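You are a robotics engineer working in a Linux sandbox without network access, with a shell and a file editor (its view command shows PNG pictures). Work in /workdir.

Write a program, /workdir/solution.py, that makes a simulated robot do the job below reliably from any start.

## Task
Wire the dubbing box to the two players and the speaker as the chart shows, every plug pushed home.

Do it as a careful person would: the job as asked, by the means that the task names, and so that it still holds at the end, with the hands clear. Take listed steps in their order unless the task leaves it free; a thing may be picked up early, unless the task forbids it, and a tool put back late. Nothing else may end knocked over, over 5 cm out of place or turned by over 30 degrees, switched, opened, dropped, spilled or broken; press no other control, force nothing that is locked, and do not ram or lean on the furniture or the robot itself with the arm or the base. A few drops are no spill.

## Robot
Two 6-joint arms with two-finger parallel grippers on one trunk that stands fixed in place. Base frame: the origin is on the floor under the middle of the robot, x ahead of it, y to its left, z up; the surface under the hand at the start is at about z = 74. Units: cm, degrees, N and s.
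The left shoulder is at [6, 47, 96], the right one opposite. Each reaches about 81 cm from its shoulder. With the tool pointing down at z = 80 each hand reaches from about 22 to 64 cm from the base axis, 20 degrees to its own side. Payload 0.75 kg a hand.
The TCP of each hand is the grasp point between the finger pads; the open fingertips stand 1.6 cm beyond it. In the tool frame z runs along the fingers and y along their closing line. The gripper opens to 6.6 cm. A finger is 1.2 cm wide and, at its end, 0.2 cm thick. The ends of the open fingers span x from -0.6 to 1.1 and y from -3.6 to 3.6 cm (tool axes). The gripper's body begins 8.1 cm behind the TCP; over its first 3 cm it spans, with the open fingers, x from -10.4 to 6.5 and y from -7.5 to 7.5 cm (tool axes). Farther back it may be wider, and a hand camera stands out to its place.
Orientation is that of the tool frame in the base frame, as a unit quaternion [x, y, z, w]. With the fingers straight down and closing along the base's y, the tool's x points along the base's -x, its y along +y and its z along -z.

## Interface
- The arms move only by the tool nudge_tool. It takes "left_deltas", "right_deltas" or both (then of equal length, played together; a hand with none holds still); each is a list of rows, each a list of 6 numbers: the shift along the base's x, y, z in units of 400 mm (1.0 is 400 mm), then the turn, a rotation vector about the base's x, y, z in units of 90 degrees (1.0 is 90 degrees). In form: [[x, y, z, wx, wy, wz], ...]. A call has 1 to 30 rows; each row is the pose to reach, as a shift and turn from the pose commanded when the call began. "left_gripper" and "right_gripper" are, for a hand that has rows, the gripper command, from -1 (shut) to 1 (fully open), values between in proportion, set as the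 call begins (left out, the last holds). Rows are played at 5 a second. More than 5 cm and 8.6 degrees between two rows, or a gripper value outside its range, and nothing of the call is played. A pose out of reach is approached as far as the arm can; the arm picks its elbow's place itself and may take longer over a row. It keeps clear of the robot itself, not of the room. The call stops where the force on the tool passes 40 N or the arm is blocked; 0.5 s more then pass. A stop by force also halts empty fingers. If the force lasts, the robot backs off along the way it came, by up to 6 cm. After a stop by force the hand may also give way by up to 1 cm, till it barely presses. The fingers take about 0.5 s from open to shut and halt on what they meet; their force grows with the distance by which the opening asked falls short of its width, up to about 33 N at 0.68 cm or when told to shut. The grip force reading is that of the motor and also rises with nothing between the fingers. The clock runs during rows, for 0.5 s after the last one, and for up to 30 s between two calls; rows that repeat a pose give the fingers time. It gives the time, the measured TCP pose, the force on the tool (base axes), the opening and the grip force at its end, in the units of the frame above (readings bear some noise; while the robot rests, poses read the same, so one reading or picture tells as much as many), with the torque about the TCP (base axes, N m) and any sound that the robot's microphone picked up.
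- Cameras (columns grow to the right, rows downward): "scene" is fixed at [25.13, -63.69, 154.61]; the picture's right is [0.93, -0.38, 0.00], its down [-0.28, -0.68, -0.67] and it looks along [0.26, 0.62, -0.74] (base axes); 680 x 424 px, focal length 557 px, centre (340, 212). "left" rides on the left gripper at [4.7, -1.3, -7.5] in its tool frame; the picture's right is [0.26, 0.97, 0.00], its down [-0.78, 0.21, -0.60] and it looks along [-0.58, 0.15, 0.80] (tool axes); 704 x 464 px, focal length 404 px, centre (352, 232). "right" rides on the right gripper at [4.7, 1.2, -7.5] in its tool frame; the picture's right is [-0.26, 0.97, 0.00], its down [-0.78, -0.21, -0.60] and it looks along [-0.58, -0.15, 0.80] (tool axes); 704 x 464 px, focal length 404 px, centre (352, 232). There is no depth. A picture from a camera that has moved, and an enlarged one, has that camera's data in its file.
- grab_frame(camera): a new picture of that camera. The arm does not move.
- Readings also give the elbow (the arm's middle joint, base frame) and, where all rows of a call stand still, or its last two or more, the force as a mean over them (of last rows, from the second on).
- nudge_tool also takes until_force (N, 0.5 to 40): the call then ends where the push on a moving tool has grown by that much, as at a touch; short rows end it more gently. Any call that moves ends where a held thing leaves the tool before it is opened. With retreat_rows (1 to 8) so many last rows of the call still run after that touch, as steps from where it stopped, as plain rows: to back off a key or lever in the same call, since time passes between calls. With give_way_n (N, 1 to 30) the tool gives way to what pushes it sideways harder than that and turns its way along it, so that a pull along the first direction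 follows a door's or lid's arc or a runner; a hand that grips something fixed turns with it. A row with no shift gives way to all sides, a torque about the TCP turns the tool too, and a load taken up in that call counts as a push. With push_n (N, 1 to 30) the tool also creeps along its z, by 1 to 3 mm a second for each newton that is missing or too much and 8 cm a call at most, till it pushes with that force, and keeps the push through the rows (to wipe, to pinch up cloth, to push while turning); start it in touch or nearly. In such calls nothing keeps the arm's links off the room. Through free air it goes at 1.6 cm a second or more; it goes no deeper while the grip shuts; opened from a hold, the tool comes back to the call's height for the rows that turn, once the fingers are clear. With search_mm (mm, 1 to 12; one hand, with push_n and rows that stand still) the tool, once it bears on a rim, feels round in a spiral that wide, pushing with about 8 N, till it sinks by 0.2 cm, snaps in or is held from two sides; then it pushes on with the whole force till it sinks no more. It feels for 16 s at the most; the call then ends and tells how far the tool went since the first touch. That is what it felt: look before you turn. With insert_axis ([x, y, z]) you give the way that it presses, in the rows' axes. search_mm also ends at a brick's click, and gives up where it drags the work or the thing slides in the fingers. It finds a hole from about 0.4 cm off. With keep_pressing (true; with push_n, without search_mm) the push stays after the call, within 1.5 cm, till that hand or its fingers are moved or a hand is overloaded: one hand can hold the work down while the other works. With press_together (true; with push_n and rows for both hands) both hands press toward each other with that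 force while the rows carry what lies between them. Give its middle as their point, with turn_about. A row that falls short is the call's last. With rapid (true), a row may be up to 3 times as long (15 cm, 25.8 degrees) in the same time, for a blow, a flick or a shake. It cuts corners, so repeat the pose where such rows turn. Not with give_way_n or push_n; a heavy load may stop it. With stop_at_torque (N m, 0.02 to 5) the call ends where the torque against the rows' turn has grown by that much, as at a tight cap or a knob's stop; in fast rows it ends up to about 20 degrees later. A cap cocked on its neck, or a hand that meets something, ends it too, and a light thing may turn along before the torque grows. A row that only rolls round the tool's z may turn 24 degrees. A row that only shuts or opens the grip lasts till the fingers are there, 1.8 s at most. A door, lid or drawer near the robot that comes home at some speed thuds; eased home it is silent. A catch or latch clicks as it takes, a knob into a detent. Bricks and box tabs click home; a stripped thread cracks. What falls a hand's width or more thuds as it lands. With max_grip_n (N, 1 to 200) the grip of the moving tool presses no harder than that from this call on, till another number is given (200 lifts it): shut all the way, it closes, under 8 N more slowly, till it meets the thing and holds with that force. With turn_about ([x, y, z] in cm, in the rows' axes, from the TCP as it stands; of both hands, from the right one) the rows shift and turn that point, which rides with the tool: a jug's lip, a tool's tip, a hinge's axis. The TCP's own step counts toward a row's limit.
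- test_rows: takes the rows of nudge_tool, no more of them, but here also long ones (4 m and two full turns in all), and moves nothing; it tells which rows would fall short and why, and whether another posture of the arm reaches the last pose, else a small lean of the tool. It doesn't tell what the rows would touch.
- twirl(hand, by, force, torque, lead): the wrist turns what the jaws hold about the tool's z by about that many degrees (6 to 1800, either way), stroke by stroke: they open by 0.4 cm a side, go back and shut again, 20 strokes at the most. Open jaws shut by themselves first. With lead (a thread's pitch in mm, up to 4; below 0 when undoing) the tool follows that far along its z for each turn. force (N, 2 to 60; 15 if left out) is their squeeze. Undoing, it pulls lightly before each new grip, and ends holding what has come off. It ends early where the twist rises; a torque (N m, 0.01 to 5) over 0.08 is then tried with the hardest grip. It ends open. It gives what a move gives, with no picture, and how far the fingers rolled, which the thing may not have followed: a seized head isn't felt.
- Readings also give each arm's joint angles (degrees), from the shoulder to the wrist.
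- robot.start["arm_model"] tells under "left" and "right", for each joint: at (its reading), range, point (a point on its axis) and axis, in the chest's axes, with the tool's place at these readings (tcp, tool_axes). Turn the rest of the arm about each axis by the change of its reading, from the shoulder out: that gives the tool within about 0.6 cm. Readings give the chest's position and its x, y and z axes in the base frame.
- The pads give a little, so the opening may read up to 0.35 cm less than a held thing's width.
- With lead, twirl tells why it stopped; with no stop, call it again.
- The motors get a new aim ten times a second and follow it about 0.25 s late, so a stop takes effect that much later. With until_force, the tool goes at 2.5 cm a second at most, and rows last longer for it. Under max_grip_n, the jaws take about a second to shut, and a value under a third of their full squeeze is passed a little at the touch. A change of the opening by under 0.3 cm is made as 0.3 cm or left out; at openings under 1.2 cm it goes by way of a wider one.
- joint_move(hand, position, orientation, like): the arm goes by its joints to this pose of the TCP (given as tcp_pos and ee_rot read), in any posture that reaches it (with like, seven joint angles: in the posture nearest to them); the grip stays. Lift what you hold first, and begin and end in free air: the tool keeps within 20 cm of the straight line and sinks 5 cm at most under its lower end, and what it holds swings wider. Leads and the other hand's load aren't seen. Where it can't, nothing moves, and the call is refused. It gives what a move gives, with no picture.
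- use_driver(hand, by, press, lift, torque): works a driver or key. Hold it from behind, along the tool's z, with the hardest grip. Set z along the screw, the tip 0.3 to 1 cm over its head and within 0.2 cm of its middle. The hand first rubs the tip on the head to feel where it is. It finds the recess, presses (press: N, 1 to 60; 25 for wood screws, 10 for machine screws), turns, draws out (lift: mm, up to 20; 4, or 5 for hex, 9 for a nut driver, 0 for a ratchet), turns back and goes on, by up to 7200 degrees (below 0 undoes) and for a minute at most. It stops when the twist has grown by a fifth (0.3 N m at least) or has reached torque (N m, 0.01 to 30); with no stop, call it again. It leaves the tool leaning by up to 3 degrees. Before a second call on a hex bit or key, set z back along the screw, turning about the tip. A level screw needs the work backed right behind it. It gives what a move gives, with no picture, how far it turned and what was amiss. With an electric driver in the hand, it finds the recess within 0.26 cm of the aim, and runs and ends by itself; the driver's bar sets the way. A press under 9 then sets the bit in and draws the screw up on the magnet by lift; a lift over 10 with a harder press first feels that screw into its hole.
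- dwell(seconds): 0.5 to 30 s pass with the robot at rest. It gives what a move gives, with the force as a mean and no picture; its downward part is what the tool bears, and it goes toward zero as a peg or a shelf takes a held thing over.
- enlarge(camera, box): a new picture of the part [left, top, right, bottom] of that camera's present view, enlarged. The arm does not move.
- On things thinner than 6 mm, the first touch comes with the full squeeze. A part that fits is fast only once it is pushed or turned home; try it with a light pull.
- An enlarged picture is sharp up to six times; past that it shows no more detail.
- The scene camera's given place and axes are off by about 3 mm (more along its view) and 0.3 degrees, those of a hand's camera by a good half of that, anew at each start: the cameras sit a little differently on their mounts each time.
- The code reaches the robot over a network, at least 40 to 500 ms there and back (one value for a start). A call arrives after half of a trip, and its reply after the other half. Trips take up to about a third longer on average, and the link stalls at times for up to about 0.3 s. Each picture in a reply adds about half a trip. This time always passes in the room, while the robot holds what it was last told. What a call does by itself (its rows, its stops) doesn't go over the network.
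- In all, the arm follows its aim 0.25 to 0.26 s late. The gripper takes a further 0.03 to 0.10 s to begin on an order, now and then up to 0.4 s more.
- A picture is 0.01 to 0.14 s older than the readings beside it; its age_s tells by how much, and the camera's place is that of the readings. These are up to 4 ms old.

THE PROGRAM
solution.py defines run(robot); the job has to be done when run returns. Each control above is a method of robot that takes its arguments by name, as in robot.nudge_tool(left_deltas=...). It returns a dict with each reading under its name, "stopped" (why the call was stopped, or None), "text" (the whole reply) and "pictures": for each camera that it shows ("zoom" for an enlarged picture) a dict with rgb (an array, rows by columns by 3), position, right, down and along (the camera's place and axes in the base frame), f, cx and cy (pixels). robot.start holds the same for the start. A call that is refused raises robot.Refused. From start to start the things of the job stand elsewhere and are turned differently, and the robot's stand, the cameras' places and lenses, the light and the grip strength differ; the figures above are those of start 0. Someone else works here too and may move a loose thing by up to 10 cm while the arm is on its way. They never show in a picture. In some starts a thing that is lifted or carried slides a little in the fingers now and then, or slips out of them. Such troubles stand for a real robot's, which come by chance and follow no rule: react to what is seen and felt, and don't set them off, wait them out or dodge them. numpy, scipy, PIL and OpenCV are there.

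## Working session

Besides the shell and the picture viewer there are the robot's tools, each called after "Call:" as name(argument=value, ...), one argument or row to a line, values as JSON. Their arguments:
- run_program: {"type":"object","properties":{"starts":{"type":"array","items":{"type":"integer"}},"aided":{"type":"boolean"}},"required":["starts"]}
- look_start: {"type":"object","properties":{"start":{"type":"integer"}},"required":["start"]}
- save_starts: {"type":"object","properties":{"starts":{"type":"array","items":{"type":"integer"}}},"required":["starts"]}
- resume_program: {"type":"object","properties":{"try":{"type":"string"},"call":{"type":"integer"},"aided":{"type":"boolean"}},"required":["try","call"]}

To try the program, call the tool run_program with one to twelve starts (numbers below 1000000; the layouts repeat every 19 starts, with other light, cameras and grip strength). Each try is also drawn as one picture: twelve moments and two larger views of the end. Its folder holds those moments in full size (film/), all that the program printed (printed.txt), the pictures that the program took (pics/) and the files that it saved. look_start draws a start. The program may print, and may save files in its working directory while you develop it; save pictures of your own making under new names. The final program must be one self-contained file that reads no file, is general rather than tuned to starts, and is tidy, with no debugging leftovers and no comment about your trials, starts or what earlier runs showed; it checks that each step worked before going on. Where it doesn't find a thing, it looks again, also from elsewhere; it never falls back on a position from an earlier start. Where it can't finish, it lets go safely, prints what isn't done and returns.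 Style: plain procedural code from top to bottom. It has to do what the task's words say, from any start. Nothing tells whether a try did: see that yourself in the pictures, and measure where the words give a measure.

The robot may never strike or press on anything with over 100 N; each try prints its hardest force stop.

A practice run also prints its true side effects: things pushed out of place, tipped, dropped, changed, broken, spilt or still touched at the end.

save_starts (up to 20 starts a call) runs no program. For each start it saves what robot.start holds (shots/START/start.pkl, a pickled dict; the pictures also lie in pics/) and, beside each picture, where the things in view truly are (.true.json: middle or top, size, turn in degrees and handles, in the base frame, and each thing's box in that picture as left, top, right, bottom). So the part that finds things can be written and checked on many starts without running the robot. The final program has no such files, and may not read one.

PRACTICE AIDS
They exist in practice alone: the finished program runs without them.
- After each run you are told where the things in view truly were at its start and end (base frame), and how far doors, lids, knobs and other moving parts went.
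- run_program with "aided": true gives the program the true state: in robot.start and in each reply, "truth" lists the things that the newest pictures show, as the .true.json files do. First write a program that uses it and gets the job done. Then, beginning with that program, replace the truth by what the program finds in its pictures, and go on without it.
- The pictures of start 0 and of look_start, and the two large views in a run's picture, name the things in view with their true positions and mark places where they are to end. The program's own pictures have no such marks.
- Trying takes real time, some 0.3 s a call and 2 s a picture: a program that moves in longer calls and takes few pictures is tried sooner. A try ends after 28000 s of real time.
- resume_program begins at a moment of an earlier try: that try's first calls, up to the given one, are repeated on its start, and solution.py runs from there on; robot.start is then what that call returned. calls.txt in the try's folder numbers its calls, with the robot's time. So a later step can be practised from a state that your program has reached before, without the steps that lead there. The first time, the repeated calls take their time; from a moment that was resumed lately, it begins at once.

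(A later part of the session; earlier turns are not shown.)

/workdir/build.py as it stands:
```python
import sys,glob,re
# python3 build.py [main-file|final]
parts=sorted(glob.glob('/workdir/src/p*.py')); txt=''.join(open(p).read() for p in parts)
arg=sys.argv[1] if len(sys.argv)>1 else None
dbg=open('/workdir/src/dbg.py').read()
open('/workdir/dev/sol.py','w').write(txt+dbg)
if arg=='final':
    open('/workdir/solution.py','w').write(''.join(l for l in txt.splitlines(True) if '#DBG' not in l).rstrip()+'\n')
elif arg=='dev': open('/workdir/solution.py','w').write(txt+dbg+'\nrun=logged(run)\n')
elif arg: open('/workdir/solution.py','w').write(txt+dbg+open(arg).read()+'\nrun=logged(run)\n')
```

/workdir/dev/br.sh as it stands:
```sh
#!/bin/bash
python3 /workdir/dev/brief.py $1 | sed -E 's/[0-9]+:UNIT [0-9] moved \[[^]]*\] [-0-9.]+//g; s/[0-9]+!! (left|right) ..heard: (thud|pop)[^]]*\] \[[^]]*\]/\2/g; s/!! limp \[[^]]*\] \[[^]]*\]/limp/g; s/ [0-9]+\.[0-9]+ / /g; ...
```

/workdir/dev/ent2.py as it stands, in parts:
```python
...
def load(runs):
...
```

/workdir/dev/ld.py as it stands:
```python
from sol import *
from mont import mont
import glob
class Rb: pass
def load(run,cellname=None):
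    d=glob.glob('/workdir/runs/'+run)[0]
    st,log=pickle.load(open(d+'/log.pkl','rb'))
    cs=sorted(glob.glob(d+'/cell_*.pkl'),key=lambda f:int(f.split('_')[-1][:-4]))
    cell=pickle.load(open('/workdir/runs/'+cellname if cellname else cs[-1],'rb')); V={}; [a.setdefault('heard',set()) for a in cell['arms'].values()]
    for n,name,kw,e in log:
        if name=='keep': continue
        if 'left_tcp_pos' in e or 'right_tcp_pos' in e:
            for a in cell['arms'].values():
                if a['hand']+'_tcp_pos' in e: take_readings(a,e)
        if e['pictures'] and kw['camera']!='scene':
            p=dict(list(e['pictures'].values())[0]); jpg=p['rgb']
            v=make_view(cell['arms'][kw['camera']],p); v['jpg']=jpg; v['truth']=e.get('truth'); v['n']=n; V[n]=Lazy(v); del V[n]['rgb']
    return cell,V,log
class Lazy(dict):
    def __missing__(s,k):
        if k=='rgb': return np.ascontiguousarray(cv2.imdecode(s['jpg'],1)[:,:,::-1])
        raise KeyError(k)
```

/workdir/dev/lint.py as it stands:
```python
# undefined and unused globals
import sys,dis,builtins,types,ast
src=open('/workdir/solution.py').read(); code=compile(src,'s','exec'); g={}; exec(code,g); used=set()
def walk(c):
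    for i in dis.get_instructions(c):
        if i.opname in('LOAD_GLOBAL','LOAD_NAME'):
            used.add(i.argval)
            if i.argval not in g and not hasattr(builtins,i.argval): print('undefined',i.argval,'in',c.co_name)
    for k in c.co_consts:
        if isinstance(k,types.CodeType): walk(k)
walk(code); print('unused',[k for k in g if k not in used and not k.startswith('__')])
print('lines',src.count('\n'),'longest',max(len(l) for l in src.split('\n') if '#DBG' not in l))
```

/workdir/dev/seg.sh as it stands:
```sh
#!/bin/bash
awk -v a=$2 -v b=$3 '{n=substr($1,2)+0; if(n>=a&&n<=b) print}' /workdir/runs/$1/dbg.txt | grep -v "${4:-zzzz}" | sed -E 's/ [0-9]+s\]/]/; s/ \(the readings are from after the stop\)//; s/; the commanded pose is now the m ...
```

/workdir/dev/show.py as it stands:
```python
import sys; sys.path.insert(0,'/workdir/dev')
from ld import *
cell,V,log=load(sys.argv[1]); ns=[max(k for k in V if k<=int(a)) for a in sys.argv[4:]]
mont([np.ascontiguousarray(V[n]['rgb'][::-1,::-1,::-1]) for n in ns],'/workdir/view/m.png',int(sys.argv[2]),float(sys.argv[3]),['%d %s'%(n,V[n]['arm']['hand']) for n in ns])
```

Call:
run_program(
  starts=[190,196,194,195,199,201],
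)

```text
start 190: the program ran to its end; ended at 166 s after 106 calls; force stops 0; side effects: none; picture: runs/036_start190/film.png
truly, at the start (base frame, cm): green lead middle [28.1, 3.8, 74.3]; green plug middle [26.6, 25.2, 74.6], turned 0.0 degrees; green plug middle [30.6, 25.1, 74.6], turned 0.0 degrees; white lead middle [43.5, -18.2, 74.4]; white plug middle [34.3, -7.6, 74.6], turned 33.0 degrees; white plug middle [37.7, -5.5, 74.6], turned 32.0 degrees; red lead middle [46.3, -28.5, 75.1]; red plug middle [43.2, -19.4, 74.6], turned 2.0 degrees; red plug middle [47.3, -19.1, 75.0], turned 42.0 degrees; yellow lead middle [47.3, -14.9, 74.6]; yellow plug middle [47.8, -5.1, 74.6], turned -15.0 degrees; yellow plug middle [51.8, -6.2, 74.6], turned -15.0 degrees; blue lead middle [49.2, 12.5, 74.5]; blue plug middle [46.5, 26.3, 74.6], turned 7.0 degrees; blue plug middle [50.5, 26.7, 74.6], turned 7.0 degrees; orange lead middle [47.0, 22.4, 74.3]
truly, at the end (base frame, cm): green lead middle [30.3, 25.6, 72.1]; green plug middle [55.0, 29.5, 78.2], turned -88.0 degrees; green plug middle [23.0, 22.9, 74.7], turned 111.0 degrees; white lead middle [43.5, -18.2, 74.4]; white plug middle [34.3, -7.6, 74.6], turned 33.0 degrees; white plug middle [37.7, -5.5, 74.6], turned 32.0 degrees; red lead middle [46.3, -28.5, 75.1]; red plug middle [43.2, -19.4, 74.6], turned 2.0 degrees; red plug middle [47.3, -19.1, 75.0], turned 42.0 degrees; yellow lead middle [47.3, -14.9, 74.6]; yellow plug middle [47.8, -5.1, 74.6], turned -15.0 degrees; yellow plug middle [51.8, -6.2, 74.6], turned -15.0 degrees; blue lead middle [49.2, 12.5, 74.5]; blue plug middle [46.5, 26.3, 74.6], turned 7.0 degrees; blue plug middle [50.5, 26.7, 74.6], turned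 7.0 degrees; orange lead middle [47.0, 22.4, 74.3]

start 196: the program ran to its end; ended at 244 s after 138 calls; force stops 0; side effects: none; picture: runs/036_start196/film.png
truly, at the start (base frame, cm): green lead middle [28.9, -4.0, 74.0]; green plug middle [30.8, 17.3, 74.6], turned -10.0 degrees; green plug middle [34.8, 16.6, 74.6], turned -10.0 degrees; white lead middle [30.4, -49.6, 74.3]; white plug middle [29.3, -35.8, 74.6], turned -2.0 degrees; white plug middle [33.3, -35.9, 74.6], turned -2.0 degrees; red lead middle [51.8, -31.0, 74.5]; red plug middle [47.1, -22.6, 74.8], turned 23.0 degrees; red plug middle [51.0, -21.6, 74.6], turned 14.0 degrees; yellow lead middle [41.0, -43.3, 74.4]; yellow plug middle [39.8, -33.6, 74.8], turned 3.0 degrees; yellow plug middle [44.0, -34.1, 74.6], turned -8.0 degrees; blue lead middle [49.0, 11.6, 74.4]; blue plug middle [48.2, 25.9, 74.6], turned -5.0 degrees; blue plug middle [52.2, 25.5, 74.6], turned -5.0 degrees; orange lead middle [46.6, 5.4, 74.3]
truly, at the end (base frame, cm): green lead middle [32.1, 8.6, 70.8]; green plug middle [30.1, 17.9, 74.7], turned -48.0 degrees; green plug middle [59.7, 18.3, 78.2], turned -82.0 degrees; white lead middle [30.4, -49.6, 74.3]; white plug middle [29.3, -35.8, 74.6], turned -2.0 degrees; white plug middle [33.3, -35.9, 74.6], turned -2.0 degrees; red lead middle [51.8, -31.0, 74.5]; red plug middle [47.1, -22.6, 74.8], turned 23.0 degrees; red plug middle [51.0, -21.6, 74.6], turned 14.0 degrees; yellow lead middle [41.0, -43.3, 74.4]; yellow plug middle [39.8, -33.6, 74.8], turned 3.0 degrees; yellow plug middle [44.0, -34.1, 74.6], turned -8.0 degrees; blue lead middle [49.0, 11.6, 74.4]; blue plug middle [48.2, 25.9, 74.6], turned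 -5.0 degrees; blue plug middle [52.2, 25.5, 74.6], turned -5.0 degrees; orange lead middle [46.6, 5.4, 74.3]

start 194: the program ran to its end; ended at 343 s after 206 calls; force stops 0; side effects: none; picture: runs/036_start194/film.png
truly, at the start (base frame, cm): green lead middle [36.5, 5.5, 74.3]; green plug middle [31.4, 26.4, 74.6], turned 10.0 degrees; green plug middle [35.4, 27.0, 74.6], turned 10.0 degrees; white lead middle [35.8, -49.3, 74.3]; white plug middle [32.1, -35.9, 74.6], turned 8.0 degrees; white plug middle [36.2, -35.4, 74.6], turned 8.0 degrees; red lead middle [46.9, -40.1, 74.5]; red plug middle [48.0, -30.5, 74.8], turned -13.0 degrees; red plug middle [51.7, -32.0, 74.6], turned -22.0 degrees; yellow lead middle [37.4, -35.1, 74.9]; yellow plug middle [36.0, -25.4, 74.6], turned -5.0 degrees; yellow plug middle [40.0, -25.8, 74.6], turned -5.0 degrees; blue lead middle [49.6, 17.4, 74.3]; blue plug middle [50.8, 31.7, 74.6], turned 4.0 degrees; orange lead middle [46.9, -0.4, 74.3]; orange plug middle [44.5, 18.5, 74.6], turned 3.0 degrees
truly, at the end (base frame, cm): green lead middle [36.5, 5.5, 74.3]; white lead middle [35.8, -49.3, 74.3]; white plug middle [32.1, -35.9, 74.6], turned 8.0 degrees; white plug middle [36.2, -35.4, 74.7], turned 8.0 degrees; red lead middle [46.9, -40.1, 74.5]; red plug middle [48.0, -30.5, 74.8], turned -13.0 degrees; red plug middle [51.7, -32.0, 74.6], turned -22.0 degrees; yellow lead middle [37.1, -35.0, 74.8]; yellow plug middle [33.0, -25.3, 74.7], turned 18.0 degrees; yellow plug middle [40.2, -25.8, 74.7], turned -7.0 degrees; blue lead middle [49.6, 17.4, 74.3]; blue plug middle [46.8, 31.4, 74.6], turned 4.0 degrees; blue plug middle [50.8, 31.7, 74.6], turned 4.0 degrees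; orange lead middle [51.5, -7.1, 75.1]; orange plug middle [46.6, -18.9, 74.7], turned -53.0 degrees; orange plug middle [59.9, -20.5, 78.2], turned -90.0 degrees

start 195: the program ran to its end; ended at 395 s after 232 calls; force stops 1, the hardest at 40 N; side effects: none; picture: runs/036_start195/film.png
truly, at the start (base frame, cm): green lead middle [31.0, 16.4, 74.3]; green plug middle [24.1, 36.8, 74.6], turned 14.0 degrees; green plug middle [28.0, 37.7, 74.6], turned 14.0 degrees; white lead middle [23.8, -19.2, 74.3]; white plug middle [26.1, -5.5, 74.6], turned -16.0 degrees; red lead middle [42.9, -15.7, 74.4]; red plug middle [42.9, -6.1, 74.8], turned -7.0 degrees; red plug middle [47.0, -7.1, 74.6], turned -13.0 degrees; yellow lead middle [47.5, -23.2, 74.5]; yellow plug middle [43.2, -13.6, 74.7], turned 21.0 degrees; yellow plug middle [48.7, -14.0, 74.6], turned 6.0 degrees; blue lead middle [40.9, 17.2, 74.4]; blue plug middle [40.5, 31.4, 74.6], turned -6.0 degrees; blue plug middle [44.6, 31.0, 74.6], turned -6.0 degrees; orange lead middle [34.6, 9.0, 74.3]; orange plug middle [28.2, 27.1, 74.6], turned 20.0 degrees
truly, at the end (base frame, cm): green lead middle [50.6, 10.2, 76.8]; green plug middle [54.8, -6.4, 78.2], turned -90.0 degrees; green plug middle [51.6, 4.2, 74.8], turned 118.0 degrees; white lead middle [23.8, -19.2, 74.3]; white plug middle [26.1, -5.5, 74.6], turned -16.0 degrees; white plug middle [29.9, -6.6, 74.6], turned -16.0 degrees; red lead middle [43.0, -15.7, 74.4]; red plug middle [47.0, -7.1, 74.7], turned -13.0 degrees; yellow lead middle [47.5, -23.2, 74.6]; yellow plug middle [43.2, -13.6, 74.8], turned 21.0 degrees; blue lead middle [40.8, 17.2, 74.4]; blue plug middle [40.5, 31.4, 74.6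], turned -6.0 degrees; orange lead middle [34.9, 9.1, 74.3]; orange plug middle [28.2, 27.1, 74.7], turned 20.0 degrees; orange plug middle [34.1, 28.2, 74.7], turned 9.0 degrees; tape player middle [64.5, 15.5, 79.5], turned -90.0 degrees

start 199: the program ran to its end; ended at 209 s after 136 calls; force stops 0; side effects: none; picture: runs/036_start199/film.png
truly, at the start (base frame, cm): green lead middle [33.4, -9.0, 74.3]; green plug middle [26.3, 11.2, 74.6], turned 15.0 degrees; green plug middle [30.2, 12.2, 74.6], turned 15.0 degrees; white lead middle [35.7, -44.0, 74.3]; white plug middle [30.4, -31.1, 74.6], turned 16.0 degrees; white plug middle [34.3, -30.1, 74.6], turned 16.0 degrees; red lead middle [44.7, -49.9, 74.5]; red plug middle [42.0, -40.7, 74.8], turned 9.0 degrees; red plug middle [46.0, -40.5, 74.6], turned 2.0 degrees; yellow lead middle [38.9, -38.1, 74.7]; yellow plug middle [39.7, -28.3, 74.7], turned -14.0 degrees; yellow plug middle [43.5, -29.6, 74.6], turned -19.0 degrees; blue lead middle [44.9, 4.0, 74.3]; blue plug middle [46.6, 18.2, 74.6], turned -15.0 degrees; blue plug middle [50.4, 17.1, 74.6], turned -15.0 degrees; orange lead middle [39.6, 2.6, 74.4]
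truly, at the end (base frame, cm): green lead middle [34.2, -14.2, 74.7]; green plug middle [54.9, -26.5, 78.2], turned -94.0 degrees; green plug middle [30.8, 12.2, 74.7], turned -170.0 degrees; white lead middle [35.7, -44.0, 74.3]; white plug middle [30.4, -31.1, 74.6], turned 16.0 degrees; white plug middle [34.3, -30.1, 74.6], turned 16.0 degrees; red lead middle [44.7, -49.9, 74.5]; red plug middle [42.0, -40.7, 74.8], turned 9.0 degrees; red plug middle [46.0, -40.5, 74.6], turned 2.0 degrees; yellow lead middle [38.9, -38.1, 74.7]; yellow plug middle [39.7, -28.3, 74.7], turned -14.0 degrees; yellow plug middle [43.5, -29.6, 74.6], turned -19.0 degrees; blue lead middle [44.9, 4.0, 74.3]; blue plug middle [46.6, 18.2, 74.6], turned -15.0 degrees; blue plug middle [50.4, 17.1, 74.6], turned -15.0 degrees; orange lead middle [39.4, 2.7, 74.4]

start 201: the program ran to its end; ended at 311 s after 169 calls; force stops 0; side effects: none; picture: runs/036_start201/film.png
truly, at the start (base frame, cm): green lead middle [31.4, 4.9, 74.3]; green plug middle [27.5, 26.1, 74.6], turned 6.0 degrees; green plug middle [31.5, 26.4, 74.6], turned 6.0 degrees; white lead middle [39.5, -25.7, 74.4]; white plug middle [30.3, -15.1, 74.6], turned 32.0 degrees; white plug middle [33.9, -13.1, 75.0], turned 35.0 degrees; red lead middle [47.1, -21.4, 74.7]; red plug middle [46.6, -11.9, 74.6], turned -12.0 degrees; red plug middle [50.5, -12.7, 74.6], turned -11.0 degrees; yellow lead middle [46.1, -29.1, 74.4]; yellow plug middle [41.9, -20.3, 74.7], turned 17.0 degrees; yellow plug middle [46.1, -19.4, 74.7], turned 17.0 degrees; blue lead middle [44.8, 11.2, 74.3]; blue plug middle [47.3, 25.1, 74.7], turned -21.0 degrees; blue plug middle [51.1, 24.1, 74.6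], turned -15.0 degrees; orange lead middle [46.1, 18.7, 74.4]
truly, at the end (base frame, cm): green lead middle [35.4, -1.1, 74.8]; green plug middle [55.0, -11.5, 78.2], turned 93.0 degrees; green plug middle [32.2, 26.5, 74.7], turned -176.0 degrees; white lead middle [39.5, -25.7, 74.4]; white plug middle [30.3, -15.1, 74.6], turned 32.0 degrees; white plug middle [33.9, -13.1, 75.0], turned 35.0 degrees; red lead middle [47.1, -21.4, 74.7]; red plug middle [46.6, -11.9, 74.6], turned -12.0 degrees; red plug middle [50.5, -12.7, 74.6], turned -11.0 degrees; yellow lead middle [46.1, -29.1, 74.4]; yellow plug middle [41.9, -20.3, 74.7], turned 17.0 degrees; yellow plug middle [46.1, -19.4, 74.7], turned 17.0 degrees; blue lead middle [44.8, 11.2, 74.3]; blue plug middle [47.3, 25.1, 74.7], turned -21.0 degrees; blue plug middle [51.1, 24.1, 74.6], turned -15.0 degrees; orange lead middle [46.1, 18.7, 74.4]
```

```bash
cd /workdir; for r in runs/036_start*; do echo $r; grep -E "DROP|cord end|hoist to|  at |HAUL|END|!!" $r/dbg.txt | cut -c1-130; done
```

```text
runs/036_start190
[81 123s]    !! left ['heard: snap'] [54.42 29.09 79.31]
[97 151s] DROP True
[98 152s]    !! left ['heard: thud'] [18.83 21.85 90.42]
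[106 166s] END 1
runs/036_start194
[107 177s]    !! right ['heard: snap'] [59.37 -20.21 79.21]
[138 227s] DROP True
[190 305s]   cord end [28.09 -21.12 74.41] [-0.98 0.21 0.]
[193 312s]   hoist to [63.2 -21.12 99.11] tail 37.22 drawn 44.95
[199 328s]   at [63.32 -20.92 97.59] 0.32
[201 333s]   at [50.68 3.9 77.82] 0.32
[204 336s] HAUL True
[206 343s] END 1
runs/036_start195
[126 205s]    !! left ['heard: snap', 'stopped in row 2 (left hand): the force on the tool passed its limit at 40 N (the readings 
[126 205s]    !! limp [6.33 0.52 -1.12 2.17 -1.35 0.] [5. -6. 3.5] stopped in row 2 (left hand): the force on the tool passed its 
[164 271s] DROP True
[217 359s]   cord end [22.33 2.8 74.46] [-0.78 -0.63 0.]
[219 361s]   hoist to [66.31 4.67 96.16] tail 44.22 drawn 50.82
[225 379s]   at [65.96 4.35 94.44] 0.32
[227 384s]   at [45.94 17.3 79.09] 0.32
[230 387s] HAUL True
[232 394s] END 1
runs/036_start196
[112 193s]    !! left ['heard: snap'] [56.7 18.54 78.38]
[132 228s] DROP False
[138 244s] END 1
runs/036_start199
[88 138s]    !! right ['heard: snap'] [54.34 -26.79 79.17]
[118 179s] DROP False
[136 208s] END 1
runs/036_start201
[104 196s]    !! right ['heard: snap'] [54.28 -12.15 78.74]
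[138 254s] DROP False
[169 310s] END 1
```

```bash
cd /workdir && python3 build.py dev && python3 dev/lint.py; tail -5 solution.py
```

```text
unused ['KEEP', 'LOAD', 'START']
lines 1987 longest 228
    return g
wire_lead = _guard(wire_lead)
press_home = _guard(press_home)

run=logged(run)
```

Call:
run_program(
  starts=[2586,2605,2624,2643,2587,2606],
)

```text
start 2586: the program ran to its end; ended at 3083 s after 1920 calls; force stops 0; side effects: none; picture: runs/037_start2586/film.png
truly, at the start (base frame, cm): green lead middle [32.1, -3.9, 74.4]; green plug middle [24.4, 16.2, 74.6], turned 17.0 degrees; green plug middle [28.2, 17.3, 74.6], turned 17.0 degrees; white lead middle [43.9, -33.5, 74.3]; white plug middle [41.5, -20.3, 74.6], turned 1.0 degrees; white plug middle [43.1, -19.4, 74.6], turned 11.0 degrees; red lead middle [51.4, -47.9, 74.6]; red plug middle [47.8, -39.2, 74.8], turned 26.0 degrees; red plug middle [51.6, -38.4, 74.6], turned 10.0 degrees; yellow lead middle [31.9, -44.1, 74.4]; yellow plug middle [33.8, -34.5, 74.8], turned -15.0 degrees; yellow plug middle [37.7, -36.4, 74.6], turned -27.0 degrees; blue lead middle [38.6, 10.8, 74.4]; blue plug middle [43.5, 24.3, 74.6], turned -29.0 degrees; blue plug middle [47.0, 22.4, 74.6], turned -29.0 degrees; orange lead middle [33.0, 7.9, 74.5]
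truly, at the end (base frame, cm): green lead middle [37.8, -5.7, 76.0]; green plug middle [55.0, -21.6, 78.2], turned 104.0 degrees; green plug middle [51.3, 14.9, 78.2], turned 100.0 degrees; white lead middle [34.5, -31.3, 74.5]; white plug middle [35.4, -27.1, 74.7], turned 17.0 degrees; white plug middle [36.6, -23.7, 74.7], turned -3.0 degrees; red lead middle [46.4, -11.0, 76.3]; red plug middle [55.0, -5.6, 78.2], turned -90.0 degrees; red plug middle [54.9, -13.6, 78.2], turned -90.0 degrees; yellow lead middle [48.7, -40.9, 76.2]; yellow plug middle [54.9, -43.0, 78.2], turned -90.0 degrees; yellow plug middle [54.9, -33.6, 78.2], turned -90.0 degrees; blue lead middle [41.9, -38.9, 75.4]; blue plug middle [55.0, -29.6, 78.2], turned 66.0 degrees; blue plug middle [54.9, -47.5, 78.2], turned 90.0 degrees; orange lead middle [41.8, -41.4, 75.8]
Not done: white lead in tape LEFT, white lead in port 2

start 2605: the program ran to its end; ended at 1394 s after 773 calls; force stops 1, the hardest at 40 N; side effects: none; picture: runs/037_start2605/film.png
truly, at the start (base frame, cm): green lead middle [32.1, -3.9, 74.4]; green plug middle [24.3, 16.2, 74.6], turned 17.0 degrees; green plug middle [28.2, 17.3, 74.6], turned 17.0 degrees; white lead middle [43.9, -33.5, 74.3]; white plug middle [41.5, -20.3, 74.6], turned 1.0 degrees; white plug middle [43.1, -19.4, 74.6], turned 11.0 degrees; red lead middle [51.4, -47.9, 74.6]; red plug middle [47.8, -39.2, 74.8], turned 26.0 degrees; red plug middle [51.6, -38.4, 74.6], turned 10.0 degrees; yellow lead middle [31.9, -44.1, 74.4]; yellow plug middle [33.8, -34.5, 74.8], turned -15.0 degrees; yellow plug middle [37.8, -36.4, 74.6], turned -27.0 degrees; blue lead middle [38.6, 10.8, 74.4]; blue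 plug middle [43.4, 24.3, 74.6], turned -29.0 degrees; orange lead middle [33.0, 7.9, 74.5]; orange plug middle [34.2, 27.0, 74.6], turned -9.0 degrees
truly, at the end (base frame, cm): green lead middle [40.9, -4.0, 75.3]; green plug middle [55.0, -21.5, 78.2], turned -90.0 degrees; green plug middle [54.7, 17.2, 78.2], turned 93.0 degrees; white lead middle [43.7, -9.1, 75.6]; white plug middle [55.0, -17.5, 78.2], turned -88.0 degrees; white plug middle [54.8, -1.0, 78.2], turned 90.0 degrees; red lead middle [46.6, -10.7, 76.0]; red plug middle [55.0, -5.5, 78.2], turned -89.0 degrees; red plug middle [55.0, -13.5, 78.2], turned -90.0 degrees; yellow lead middle [51.7, -42.3, 76.3]; yellow plug middle [54.9, -43.0, 78.2], turned -90.0 degrees; yellow plug middle [55.0, -33.5, 78.2], turned -90.0 degrees; blue lead middle [43.9, -40.1, 75.9]; blue plug middle [55.0, -29.5, 78.2], turned -90.0 degrees; blue plug middle [54.9, -47.5, 78.2], turned 90.0 degrees; orange lead middle [42.5, -40.3, 75.6]
All twelve plugs are home.

start 2624: the program ran to its end; ended at 1353 s after 827 calls; force stops 0; side effects: none; picture: runs/037_start2624/film.png
truly, at the start (base frame, cm): green lead middle [32.1, -3.9, 74.4]; green plug middle [24.3, 16.2, 74.6], turned 17.0 degrees; green plug middle [28.2, 17.3, 74.6], turned 17.0 degrees; white lead middle [43.9, -33.5, 74.3]; white plug middle [41.5, -20.3, 74.6], turned 1.0 degrees; white plug middle [43.1, -19.4, 74.6], turned 11.0 degrees; red lead middle [51.4, -47.9, 74.6]; red plug middle [47.8, -39.2, 74.8], turned 26.0 degrees; red plug middle [51.6, -38.4, 74.6], turned 10.0 degrees; yellow lead middle [31.9, -44.1, 74.4]; yellow plug middle [33.8, -34.5, 74.8], turned -15.0 degrees; yellow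 plug middle [37.8, -36.4, 74.6], turned -27.0 degrees; blue lead middle [38.6, 10.8, 74.4]; blue plug middle [43.4, 24.3, 74.6], turned -29.0 degrees; blue plug middle [46.9, 22.4, 74.6], turned -29.0 degrees; orange lead middle [33.0, 7.9, 74.5]
truly, at the end (base frame, cm): green lead middle [41.5, -0.3, 75.8]; green plug middle [54.7, 17.3, 78.2], turned -81.0 degrees; green plug middle [55.0, -21.5, 78.2], turned 88.0 degrees; white lead middle [42.9, -7.0, 75.5]; white plug middle [54.9, -1.1, 78.2], turned -89.0 degrees; white plug middle [55.0, -17.5, 78.2], turned -90.0 degrees; red lead middle [46.4, -10.8, 76.3]; red plug middle [54.9, -5.6, 78.2], turned -89.0 degrees; red plug middle [55.0, -13.5, 78.2], turned -90.0 degrees; yellow lead middle [47.3, -38.6, 75.9]; yellow plug middle [55.0, -33.5, 78.2], turned -90.0 degrees; yellow plug middle [55.0, -43.0, 78.2], turned 90.0 degrees; blue lead middle [43.2, -40.7, 75.7]; blue plug middle [55.0, -29.5, 78.2], turned -90.0 degrees; blue plug middle [54.9, -47.5, 78.2], turned 90.0 degrees; orange lead middle [39.1, -37.3, 75.3]
All twelve plugs are home.

start 2643: the program ran to its end; ended at 1268 s after 784 calls; force stops 1, the hardest at 40 N; side effects: none; picture: runs/037_start2643/film.png
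truly, at the start (base frame, cm): green lead middle [32.1, -3.9, 74.4]; green plug middle [24.4, 16.2, 74.6], turned 17.0 degrees; green plug middle [28.2, 17.3, 74.6], turned 17.0 degrees; white lead middle [43.9, -33.5, 74.3]; white plug middle [41.5, -20.3, 74.6], turned 1.0 degrees; white plug middle [43.1, -19.4, 74.6], turned 11.0 degrees; red lead middle [51.4, -47.9, 74.6]; red plug middle [47.8, -39.2, 74.8], turned 26.0 degrees; red plug middle [51.6, -38.4, 74.6], turned 10.0 degrees; yellow lead middle [31.9, -44.1, 74.4]; yellow plug middle [33.8, -34.5, 74.8], turned -15.0 degrees; yellow plug middle [37.7, -36.4, 74.6], turned -27.0 degrees; blue lead middle [38.6, 10.8, 74.4]; blue plug middle [43.5, 24.3, 74.6], turned -29.0 degrees; blue plug middle [47.0, 22.4, 74.6], turned -29.0 degrees; orange lead middle [33.0, 7.9, 74.5]
truly, at the end (base frame, cm): green lead middle [40.1, 3.1, 76.1]; green plug middle [55.0, -21.5, 78.2], turned -83.0 degrees; green plug middle [53.7, 16.2, 78.2], turned 99.0 degrees; white lead middle [44.2, -6.8, 75.6]; white plug middle [55.0, -17.5, 78.2], turned -90.0 degrees; white plug middle [54.9, -1.1, 78.2], turned 90.0 degrees; red lead middle [46.6, -10.7, 75.9]; red plug middle [55.0, -5.6, 78.2], turned -89.0 degrees; red plug middle [55.0, -13.5, 78.2], turned -89.0 degrees; yellow lead middle [46.3, -38.0, 76.2]; yellow plug middle [55.0, -33.5, 78.2], turned -90.0 degrees; yellow plug middle [54.9, -42.9, 78.2], turned 89.0 degrees; blue lead middle [42.3, -37.5, 75.5]; blue plug middle [55.0, -29.5, 78.2], turned -90.0 degrees; blue plug middle [55.0, -47.4, 78.2], turned 90.0 degrees; orange lead middle [44.6, -37.6, 75.8]
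All twelve plugs are home.

start 2587: the program ran to its end; ended at 1184 s after 667 calls; force stops 1, the hardest at 40 N; side effects: none; picture: runs/037_start2587/film.png
truly, at the start (base frame, cm): green lead middle [22.6, 0.8, 72.6]; green plug middle [25.1, 21.6, 74.6], turned -13.0 degrees; green plug middle [29.0, 20.7, 74.6], turned -13.0 degrees; white lead middle [31.6, -32.3, 74.3]; white plug middle [34.1, -18.7, 74.6], turned -17.0 degrees; white plug middle [38.0, -19.9, 74.6], turned -18.0 degrees; red lead middle [43.8, -50.1, 74.5]; red plug middle [47.2, -41.1, 74.8], turned -27.0 degrees; red plug middle [50.5, -43.5, 74.6], turned -36.0 degrees; yellow lead middle [51.0, -36.3, 74.4]; yellow plug middle [44.9, -28.7, 74.6], turned 27.0 degrees; yellow plug middle [48.5, -26.9, 74.6], turned 27.0 degrees; blue lead middle [41.4, 10.2, 74.3]; blue plug middle [45.2, 24.1, 74.6], turned -26.0 degrees; blue plug middle [48.8, 22.3, 74.6], turned -26.0 degrees; orange lead middle [30.5, 8.0, 74.3]
truly, at the end (base frame, cm): green lead middle [41.8, -8.9, 75.5]; green plug middle [55.0, -21.5, 78.3], turned -89.0 degrees; green plug middle [54.8, 14.2, 78.2], turned -72.0 degrees; white lead middle [45.2, -5.3, 75.5]; white plug middle [55.0, -1.1, 78.2], turned -89.0 degrees; white plug middle [54.9, -17.5, 78.2], turned -90.0 degrees; red lead middle [51.3, -6.0, 76.6]; red plug middle [55.0, -13.5, 78.2], turned -90.0 degrees; red plug middle [55.0, -5.6, 78.2], turned 87.0 degrees; yellow lead middle [46.3, -37.3, 76.0]; yellow plug middle [55.0, -33.5, 78.2], turned -90.0 degrees; yellow plug middle [54.9, -43.0, 78.2], turned -90.0 degrees; blue lead middle [42.1, -38.9, 75.2]; blue plug middle [55.0, -29.5, 78.2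], turned 89.0 degrees; blue plug middle [54.8, -47.5, 78.2], turned 89.0 degrees; orange lead middle [41.5, -42.4, 75.7]
All twelve plugs are home.

start 2606: the program ran to its end; ended at 1096 s after 717 calls; force stops 1, the hardest at 40 N; side effects: none; picture: runs/037_start2606/film.png
truly, at the start (base frame, cm): green lead middle [22.6, 0.8, 72.6]; green plug middle [25.1, 21.6, 74.6], turned -13.0 degrees; green plug middle [29.0, 20.7, 74.6], turned -13.0 degrees; white lead middle [31.6, -32.3, 74.3]; white plug middle [34.1, -18.7, 74.6], turned -17.0 degrees; white plug middle [38.0, -19.9, 74.6], turned -18.0 degrees; red lead middle [43.8, -50.1, 74.5]; red plug middle [47.2, -41.1, 74.8], turned -27.0 degrees; red plug middle [50.5, -43.5, 74.6], turned -36.0 degrees; yellow lead middle [51.0, -36.3, 74.4]; yellow plug middle [44.9, -28.7, 74.6], turned 27.0 degrees; yellow plug middle [48.5, -26.9, 74.6], turned 27.0 degrees; blue lead middle [41.4, 10.2, 74.3]; blue plug middle [45.2, 24.1, 74.6], turned -26.0 degrees; blue plug middle [48.8, 22.3, 74.6], turned -26.0 degrees; orange lead middle [30.5, 8.0, 74.3]
truly, at the end (base frame, cm): green lead middle [41.9, -9.1, 75.4]; green plug middle [55.0, -21.5, 78.2], turned 96.0 degrees; green plug middle [54.8, 14.4, 78.2], turned -72.0 degrees; white lead middle [50.3, -6.4, 77.1]; white plug middle [54.8, -1.0, 78.1], turned -101.0 degrees; white plug middle [55.0, -17.5, 78.2], turned -90.0 degrees; red lead middle [52.6, -6.3, 76.4]; red plug middle [55.0, -13.5, 78.2], turned -90.0 degrees; red plug middle [55.0, -5.4, 78.2], turned -90.0 degrees; yellow lead middle [46.3, -37.5, 75.9]; yellow plug middle [55.0, -33.5, 78.2], turned -89.0 degrees; yellow plug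 middle [54.9, -43.0, 78.2], turned -90.0 degrees; blue lead middle [42.3, -40.3, 75.3]; blue plug middle [55.0, -29.5, 78.2], turned -89.0 degrees; blue plug middle [54.8, -47.5, 78.2], turned -90.0 degrees; orange lead middle [41.6, -43.1, 75.5]
All twelve plugs are home.
```

```bash
cd /workdir; cp -r src src_v7; grep -E "WEAVE|bight|  at " runs/037_start*/dbg.txt | cut -c14-150; W=1500 dev/br.sh 037 | cut -c1-1500
```

```text
t2586/dbg.txt:[351 514s]   at [51.8 -34.78 86.25] 0.32
t2586/dbg.txt:[353 517s]   at [46.47 -40.87 78.25] 0.32
t2586/dbg.txt:[872 1376s]  WEAVE [[1, 1, 1, 1], [1, 1, 1, 1]] [15, 30, 55, 74]
t2586/dbg.txt:[875 1382s]   bight [38.02 -20.55 74.36] [36.92 -5.55 74.06] [36.92 -51.55 74.06] right
t2586/dbg.txt:[882 1395s]   at [37.36 -5.19 103.44] 0.36
t2586/dbg.txt:[885 1402s]   at [36.99 -4.57 143.66] 0.36
t2586/dbg.txt:[888 1410s]   at [35.99 -51.72 78.71] 0.36
t2587/dbg.txt:[304 516s]  WEAVE [[0], [1]] [14]
t2605/dbg.txt:[401 718s]  WEAVE [[1, 1, 0, 1], [1, 1, 1, 1]] [15, 30, 50, 74]
t2605/dbg.txt:[404 724s]   bight [35.54 -21.4 74.37] [36.99 -6.4 74.07] [36.99 -52. 74.07] right
t2605/dbg.txt:[410 737s]   at [37.45 -6.19 103.11] 0.33
t2605/dbg.txt:[412 742s]   at [37.58 -5.44 143.88] 0.33
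t2605/dbg.txt:[415 752s]   at [36.71 -51.87 77.91] 0.33
t2606/dbg.txt:[383 556s]  WEAVE [[0], [1]] [18]
t2624/dbg.txt:[434 702s]  WEAVE [[1, 1, 1, 1], [1, 1, 1, 1]] [15, 30, 54, 74]
t2624/dbg.txt:[437 708s]   bight [38.2 -20.63 74.35] [36.91 -5.63 74.05] [36.91 -51.63 74.05] right
t2624/dbg.txt:[443 720s]   at [37.26 -5.45 103.39] 0.32
t2624/dbg.txt:[446 727s]   at [37.47 -4.86 143.23] 0.32
t2624/dbg.txt:[449 735s]   at [36.21 -51.82 78.53] 0.32
t2643/dbg.txt:[372 586s]  WEAVE [[1, 1, 1, 1], [1, 1, 1, 1]] [15, 30, 54, 74]
t2643/dbg.txt:[375 591s]   bight [38.05 -20.57 74.43] [36.89 -5.57 74.13] [36.89 -51.57 74.13] right
t2643/dbg.txt:[381 604s]   at [37.28 -5.4 103.43] 0.34
t2643/dbg.txt:[384 610s]   at [37.2 -4.93 143.82] 0.34
t2643/dbg.txt:[387 619s]   at [36.14 -51.54 78.73] 0.34
037_start2586 | 75 red R | 91 red R>R lay | 112 red R in3 163limp stopped in s* | 170 red R in2* look10@230 | 232 yel R in8 s* mirage293 look17@328 tow1 | 360 yel R  in9* look16@433 look15@466 mirage469 look14@498 mirage501 look18@538 | 538 whi L inf notow notow notow look6@561 look20@607 | 607 whi L inf notow notow look4@624 mirage626 look19@667 mirage670 | 680 whi R cant lay look7@708 mirage710 look21@758 mirage760 look4@770 mirage772 look8@789 | 789 whi L inf notow look19@854 tow8 look13@918 mirage927 look19@968 | 968 whi L inf notow look16@1006 look13@1038 look14@1070 mirage1073 look16@1108 look13@1138 mirage1140 look7@1156 look22@1208 mirage1211 look14@1242 | 1245 whi R bad0.0 look13@1281 look13@1311 mirage1314 look12@1341 | 1349 blu L>R lay | 1368 blu R in7 s* | 1423 blu R in10* | 1469 ora L>R lay | 1494 ora R in6* look10@1551 | 1553 ora R in11 s* | 1607 gre R in5 s* | 1667 gre R>L lay | 1686 gre L in0* || ROUND1731(2) look17@1789 mirage1792 look17@1828 mirage1831 look7@1849 mirage1851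 look18@1889 | 1889 whi L inf notow notow || ROUND1896(2) 1920 3083s END ['white lead in tape LEFT', 'white lead in port 2'] cpu 114.9
037_start2587 | 49 red R in3* | 83 red R in2* | 124 yel R in8* | 158 yel R in9* | 198 whi R in4 s* | 261 whi R F294 F294 in1* | 308 blu L>R lay | 329 blu R in7(1) s* | 392 blu R in10* | 431 ora L>R lay | 452 ora R in6 s* look6@518 | 520 ora R in11* | 554 gre L  in0* | 589 gre L>R lay | 608 gre R in5* || ROUND639(0) 667 1184s END [] cpu 23.07
037_start2605 | 43 red R | 60 red R>R lay left70 LOST | 78 red R in3* | 115 red R | 131 red R tow4 | 147 red R F191 F191 in2(1)* | 198 yel R in8* | 241 yel R in9* | 274 whi R bad2.18 | 284 whi R in4* | 325 whi R | 341 whi R tow1 | 357 whi R in1* tow8 | 423 blu L>R lay | 444 blu R in7* | 481 blu R in10* | 519 ora L>R lay | 544 ora R in6* | 583 ora R in11* | 617 gre R in5 s* | 669 gre R>L lay | 691 gre L  in0  s* || ROUND746(0)  773 1394s END [] cpu 28.55
037_start2606 | 49 red R in3 s* | 99 red L>R lay | 119 red R | 135 red R | 141 red R in2* | 177 yel R in8 s* | 240 yel R in9* | 279 whi R in4 F337 F337 s* | 344 whi R in1* | 387 blu L>R lay | 406 blu R in7* | 443 blu R in10 s* | 494 ora L>R lay | 519 ora R in6* | 555 ora R in11(1)* | 606 gre L  in0* | 640 gre L>R lay | 658 gre R in5* || ROUND690(0) 717 1096s END [] cpu 26.59
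037_start2624 | 43 red R | 59 red R>R lay | 78 red R in3* | 119 red R in2 166!! right ['stopped in row 3 (right hand): the arm was blocked; the com 166limp stopped i s- s* | 188 yel R in8* | 224 yel R in9 s* | 279 whi R bad2.32 | 288 whi R bad2.3 | 297 whi R tow8 | 317 whi R bad2.28 | 327 whi R bad2.26 | 338 whi R tow1 | 354 whi R in4* | 389 whi R in1* tow1 | 457 blu L>R lay | 478 blu R in7* | 527 blu R | 543 blu R tow1 | 559 blu R in10* | 597 ora L>R lay | 617 ora R in6* look5@662 | 665 ora R in11* | 697 gre R in5* | 731 gre R>L lay | 749 gre L  in0  s* || ROUND801(0)  827 1353s END [] cpu 30.4
037_start2643 | 43 red R | 61 red R>R lay | 80 red R in3* | 116 red R F148 F148 in2* | 155 yel R in8* | 201 yel R in9 s* | 255 whi R bad2.36 | 264 whi R bad2.32 | 273 whi R tow7 | 289 whi R in4* | 328 whi R in1* tow6 | 395 blu L>R lay | 418 blu R in7* | 454 blu R in10* | 502 ora L>R lay | 521 ora R in6* look7@571 | 574 ora R lay | 597 ora R in11* | 635 gre R in5* | 675 gre R>L lay | 693 gre L  in0(1) s* || ROUND758(0)  784 1268s END [] cpu 28.53
```

```bash
cd /workdir && W=230 dev/seg.sh 037_start2586 20 45 | head; W=230 dev/seg.sh 037_start2586 200 560 "hover\|trim\|enter\|push " | head -70
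```

```text
[28] survey True table 74.06 [4 4 4 4 5 5 5 4 3 2 1 1] [52.63 15.77 11.18 56.39 -2.63 0.18 56.53 -22.86 0.62 56.75 -46.83 0.73] 1.0
[203]    !! right ['heard: snap'] [54.74 -5.01 79.54]
[206]   HOME right red 2 0 True [1.69 0.15 -0.03]
[230]  found yellow 10 [([38.3, -36., 74.5] 64, 0.84)] 
[232]   close 0.0 [([38.36, -36., 74.57] 63, 0.72)] 
[232]  PLAN yellow right direct port 6 [25. 0. 7.] 4.48
[232]   clutter [0. 0. 0. 0.]
[234]   pick refit [0.03 0. 0.] h 0.51 pitch -0.01 1.0 1.0
[236]   down [-0.05 -0.02 -0.28] 0.27 [-1.7 -3. 8.6]
[239]   held [-0.14 0.04 1.62] lean 24.16 skew 0.0 match 0.88 open 1.18
[239]   stray [0. 0. 0.03 0. 0. 0.02]
[239]   carry [38. -38. 113.] [41. -32. 113.] [50. -32. 81.]
[244]   held [-0.12 0.04 1.6] lean 24.03 skew 0.01 match 0.92 open 1.18
[245]   collar port 6 [-0.03 0.04 -0.05] 0.9 roll -5.0 cost 0.22 [23. 42. 94. -32. 26. 49.]
[266]   HOME right yellow 8 0 False [1.09 -0.03 -0.05]
[270]   inspect port 6 False empty [5] gap 0.33 match 1.0 rim 0.99 [-0.25 -0.03 -0.09] [1. 0.01 -0.05]
[272]   above 0.35 1.0 0.98 -10.0 0.09
[274]   down [0.06 0.04 0.02] -0.05 [-5.2 -1.9 3.7]
[275]   sleeve r [0.04 0.05 0.03] 0.52 0.35
[282]    !! right ['heard: snap'] [52.95 -32.85 78.69]
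[285]   pressed True 0.54
[291]  found yellow 2 [([37.6, -31.2, 74.9] 115, 0.67)] 
[293]   close 0.0 [] 
[328]  found yellow 17 [] 
[345]   tow 28 0.3 2
[345]   pull 5.35 [39.67 -35.25 74.66] [6.89 -5.79 0.]
[345]   hoist to [51.92 -35.01 87.06] tail 14.19 drawn 18.86
[348]   down [0.03 0.09 -0.13] 0.13 [0.5 -2.2 9.4]
[349]   cord grip [-0.23 -0.09 0.13] 0.25 [-0.78 -1.46 11.91]
[351]   at [51.8 -34.78 86.25] 0.32
[353]   at [46.47 -40.87 78.25] 0.32
[358]  found yellow 1 [([44.2, -37.3, 74.4] 104, 0.96)] 
[360]   close 0.0 [([44.23, -37.37, 74.67] 104, 0.88)] 
[360]  PLAN yellow right direct video VIDEO [25. 0. 0.] 2.39
[360]   clutter [0.17 0.14 0.14 0.12]
[362]   pick refit [0.01 0.01 -0.02] h 0.58 pitch -0.04 0.89 0.96
[364]   down [-0.17 -0.03 -0.28] 0.33 [-5.2 -0.3 10.5]
[367]   held [-0.01 0.05 1.7] lean 21.27 skew 0.01 match 0.92 open 1.15
[367]   stray [0. 0. 0.02 0. 0. 0.06]
[367]   carry [44. -39. 92.] [42. -42. 88.] [50. -42. 81.]
[372]   held [-0. 0.03 1.74] lean 22.25 skew 0.0 match 0.96 open 1.15
[373]   collar video VIDEO [-0.1 -0.03 -0.02] 1.0 roll -10.0 cost 0.54 [13. 40. 98. -32. 27. 38.]
[388]    !! right ['heard: snap'] [55.14 -42.16 79.4]
[391]   UNIT 3 moved [0.05 0. 0.] 0.0
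[391]   HOME right yellow 9 0 True [1.75 0.03 -0.06]
[433]  found white 16 [([19.7, -40.6, 74.8] -100, 0.68), ([21.8, -73.2, 74.4] -94, 0.66), ([21.5, -52.7, 74.5] -96, 0.64)] 
[435]   close 1.0 [([20.57, -68.33, 75.58] 62, 0.62)] 
[466]  found white 15 [([20.8, -53.5, 74.6] -91, 0.7), ([20.5, -68., 74.6] -95, 0.68), ([20.5, -34.6, 74.9] -92, 0.64)] 
[469]   close 1.6 [] 
[498]  found white 14 [([20.7, -31.9, 74.9] 101, 0.69), ([21.1, -66.3, 74.9] 97, 0.69), ([20.9, -34., 74.8] -87, 0.66)] 
[499]    way 2 0 3 0.32
[501]   close 1.4 [] 
[538]  found white 18 [([65.4, 11.9, 74.5] 10, 0.76), ([19.5, -45.8, 74.7] 106, 0.68), ([19.6, -72., 74.6] -92, 0.68)] 
[538]  PLAN white left direct tape LEFT [25. 0. -14.] inf
[538]    way 2 0 3 0.72
[540]   tow 17 inf None
[542]   tow 31 inf None
[543]    off [0.39 -0.6 2.5]
[546]   tow 39 inf None
```

```bash
cd /workdir && python3 - <<'EOF'
import pickle
s,log=pickle.load(open('runs/037_start2586/log.pkl','rb'))
print([ (n,list(e['pictures'])[0]) for n,name,kw,e in log if name!='keep' and e.get('pictures') and 395<n<540])
EOF
```

```text
[(398, 'left'), (401, 'right'), (403, 'right'), (405, 'right'), (407, 'right'), (410, 'left'), (412, 'left'), (415, 'right'), (418, 'left'), (421, 'right'), (423, 'right'), (425, 'right'), (428, 'left'), (431, 'right'), (433, 'right'), (435, 'right'), (437, 'right'), (439, 'right'), (441, 'right'), (443, 'right'), (445, 'right'), (447, 'right'), (449, 'right'), (451, 'right'), (453, 'right'), (455, 'right'), (457, 'right'), (460, 'left'), (462, 'left'), (464, 'left'), (466, 'left'), (469, 'right'), (471, 'right'), (473, 'right'), (475, 'right'), (477, 'right'), (479, 'right'), (481, 'right'), (483, 'right'), (485, 'right'), (487, 'right'), (489, 'right'), (492, 'left'), (494, 'left'), (496, 'left'),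 (498, 'left'), (501, 'right'), (503, 'right'), (505, 'right'), (507, 'right'), (509, 'right'), (511, 'right'), (513, 'right'), (515, 'right'), (517, 'right'), (519, 'right'), (521, 'right'), (523, 'right'), (526, 'left'), (528, 'left'), (530, 'left'), (532, 'left'), (534, 'left'), (536, 'left'), (538, 'left')]
```

```bash
cd /workdir && python3 dev/show.py 037_start2586 3 0.7 230 232 291 401 403 405 407 423 425 >/dev/null 2>&1; ls -la view/m.png
```

```text
-rw-r--r-- 1 agent agent 1959129 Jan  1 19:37 view/m.png
```

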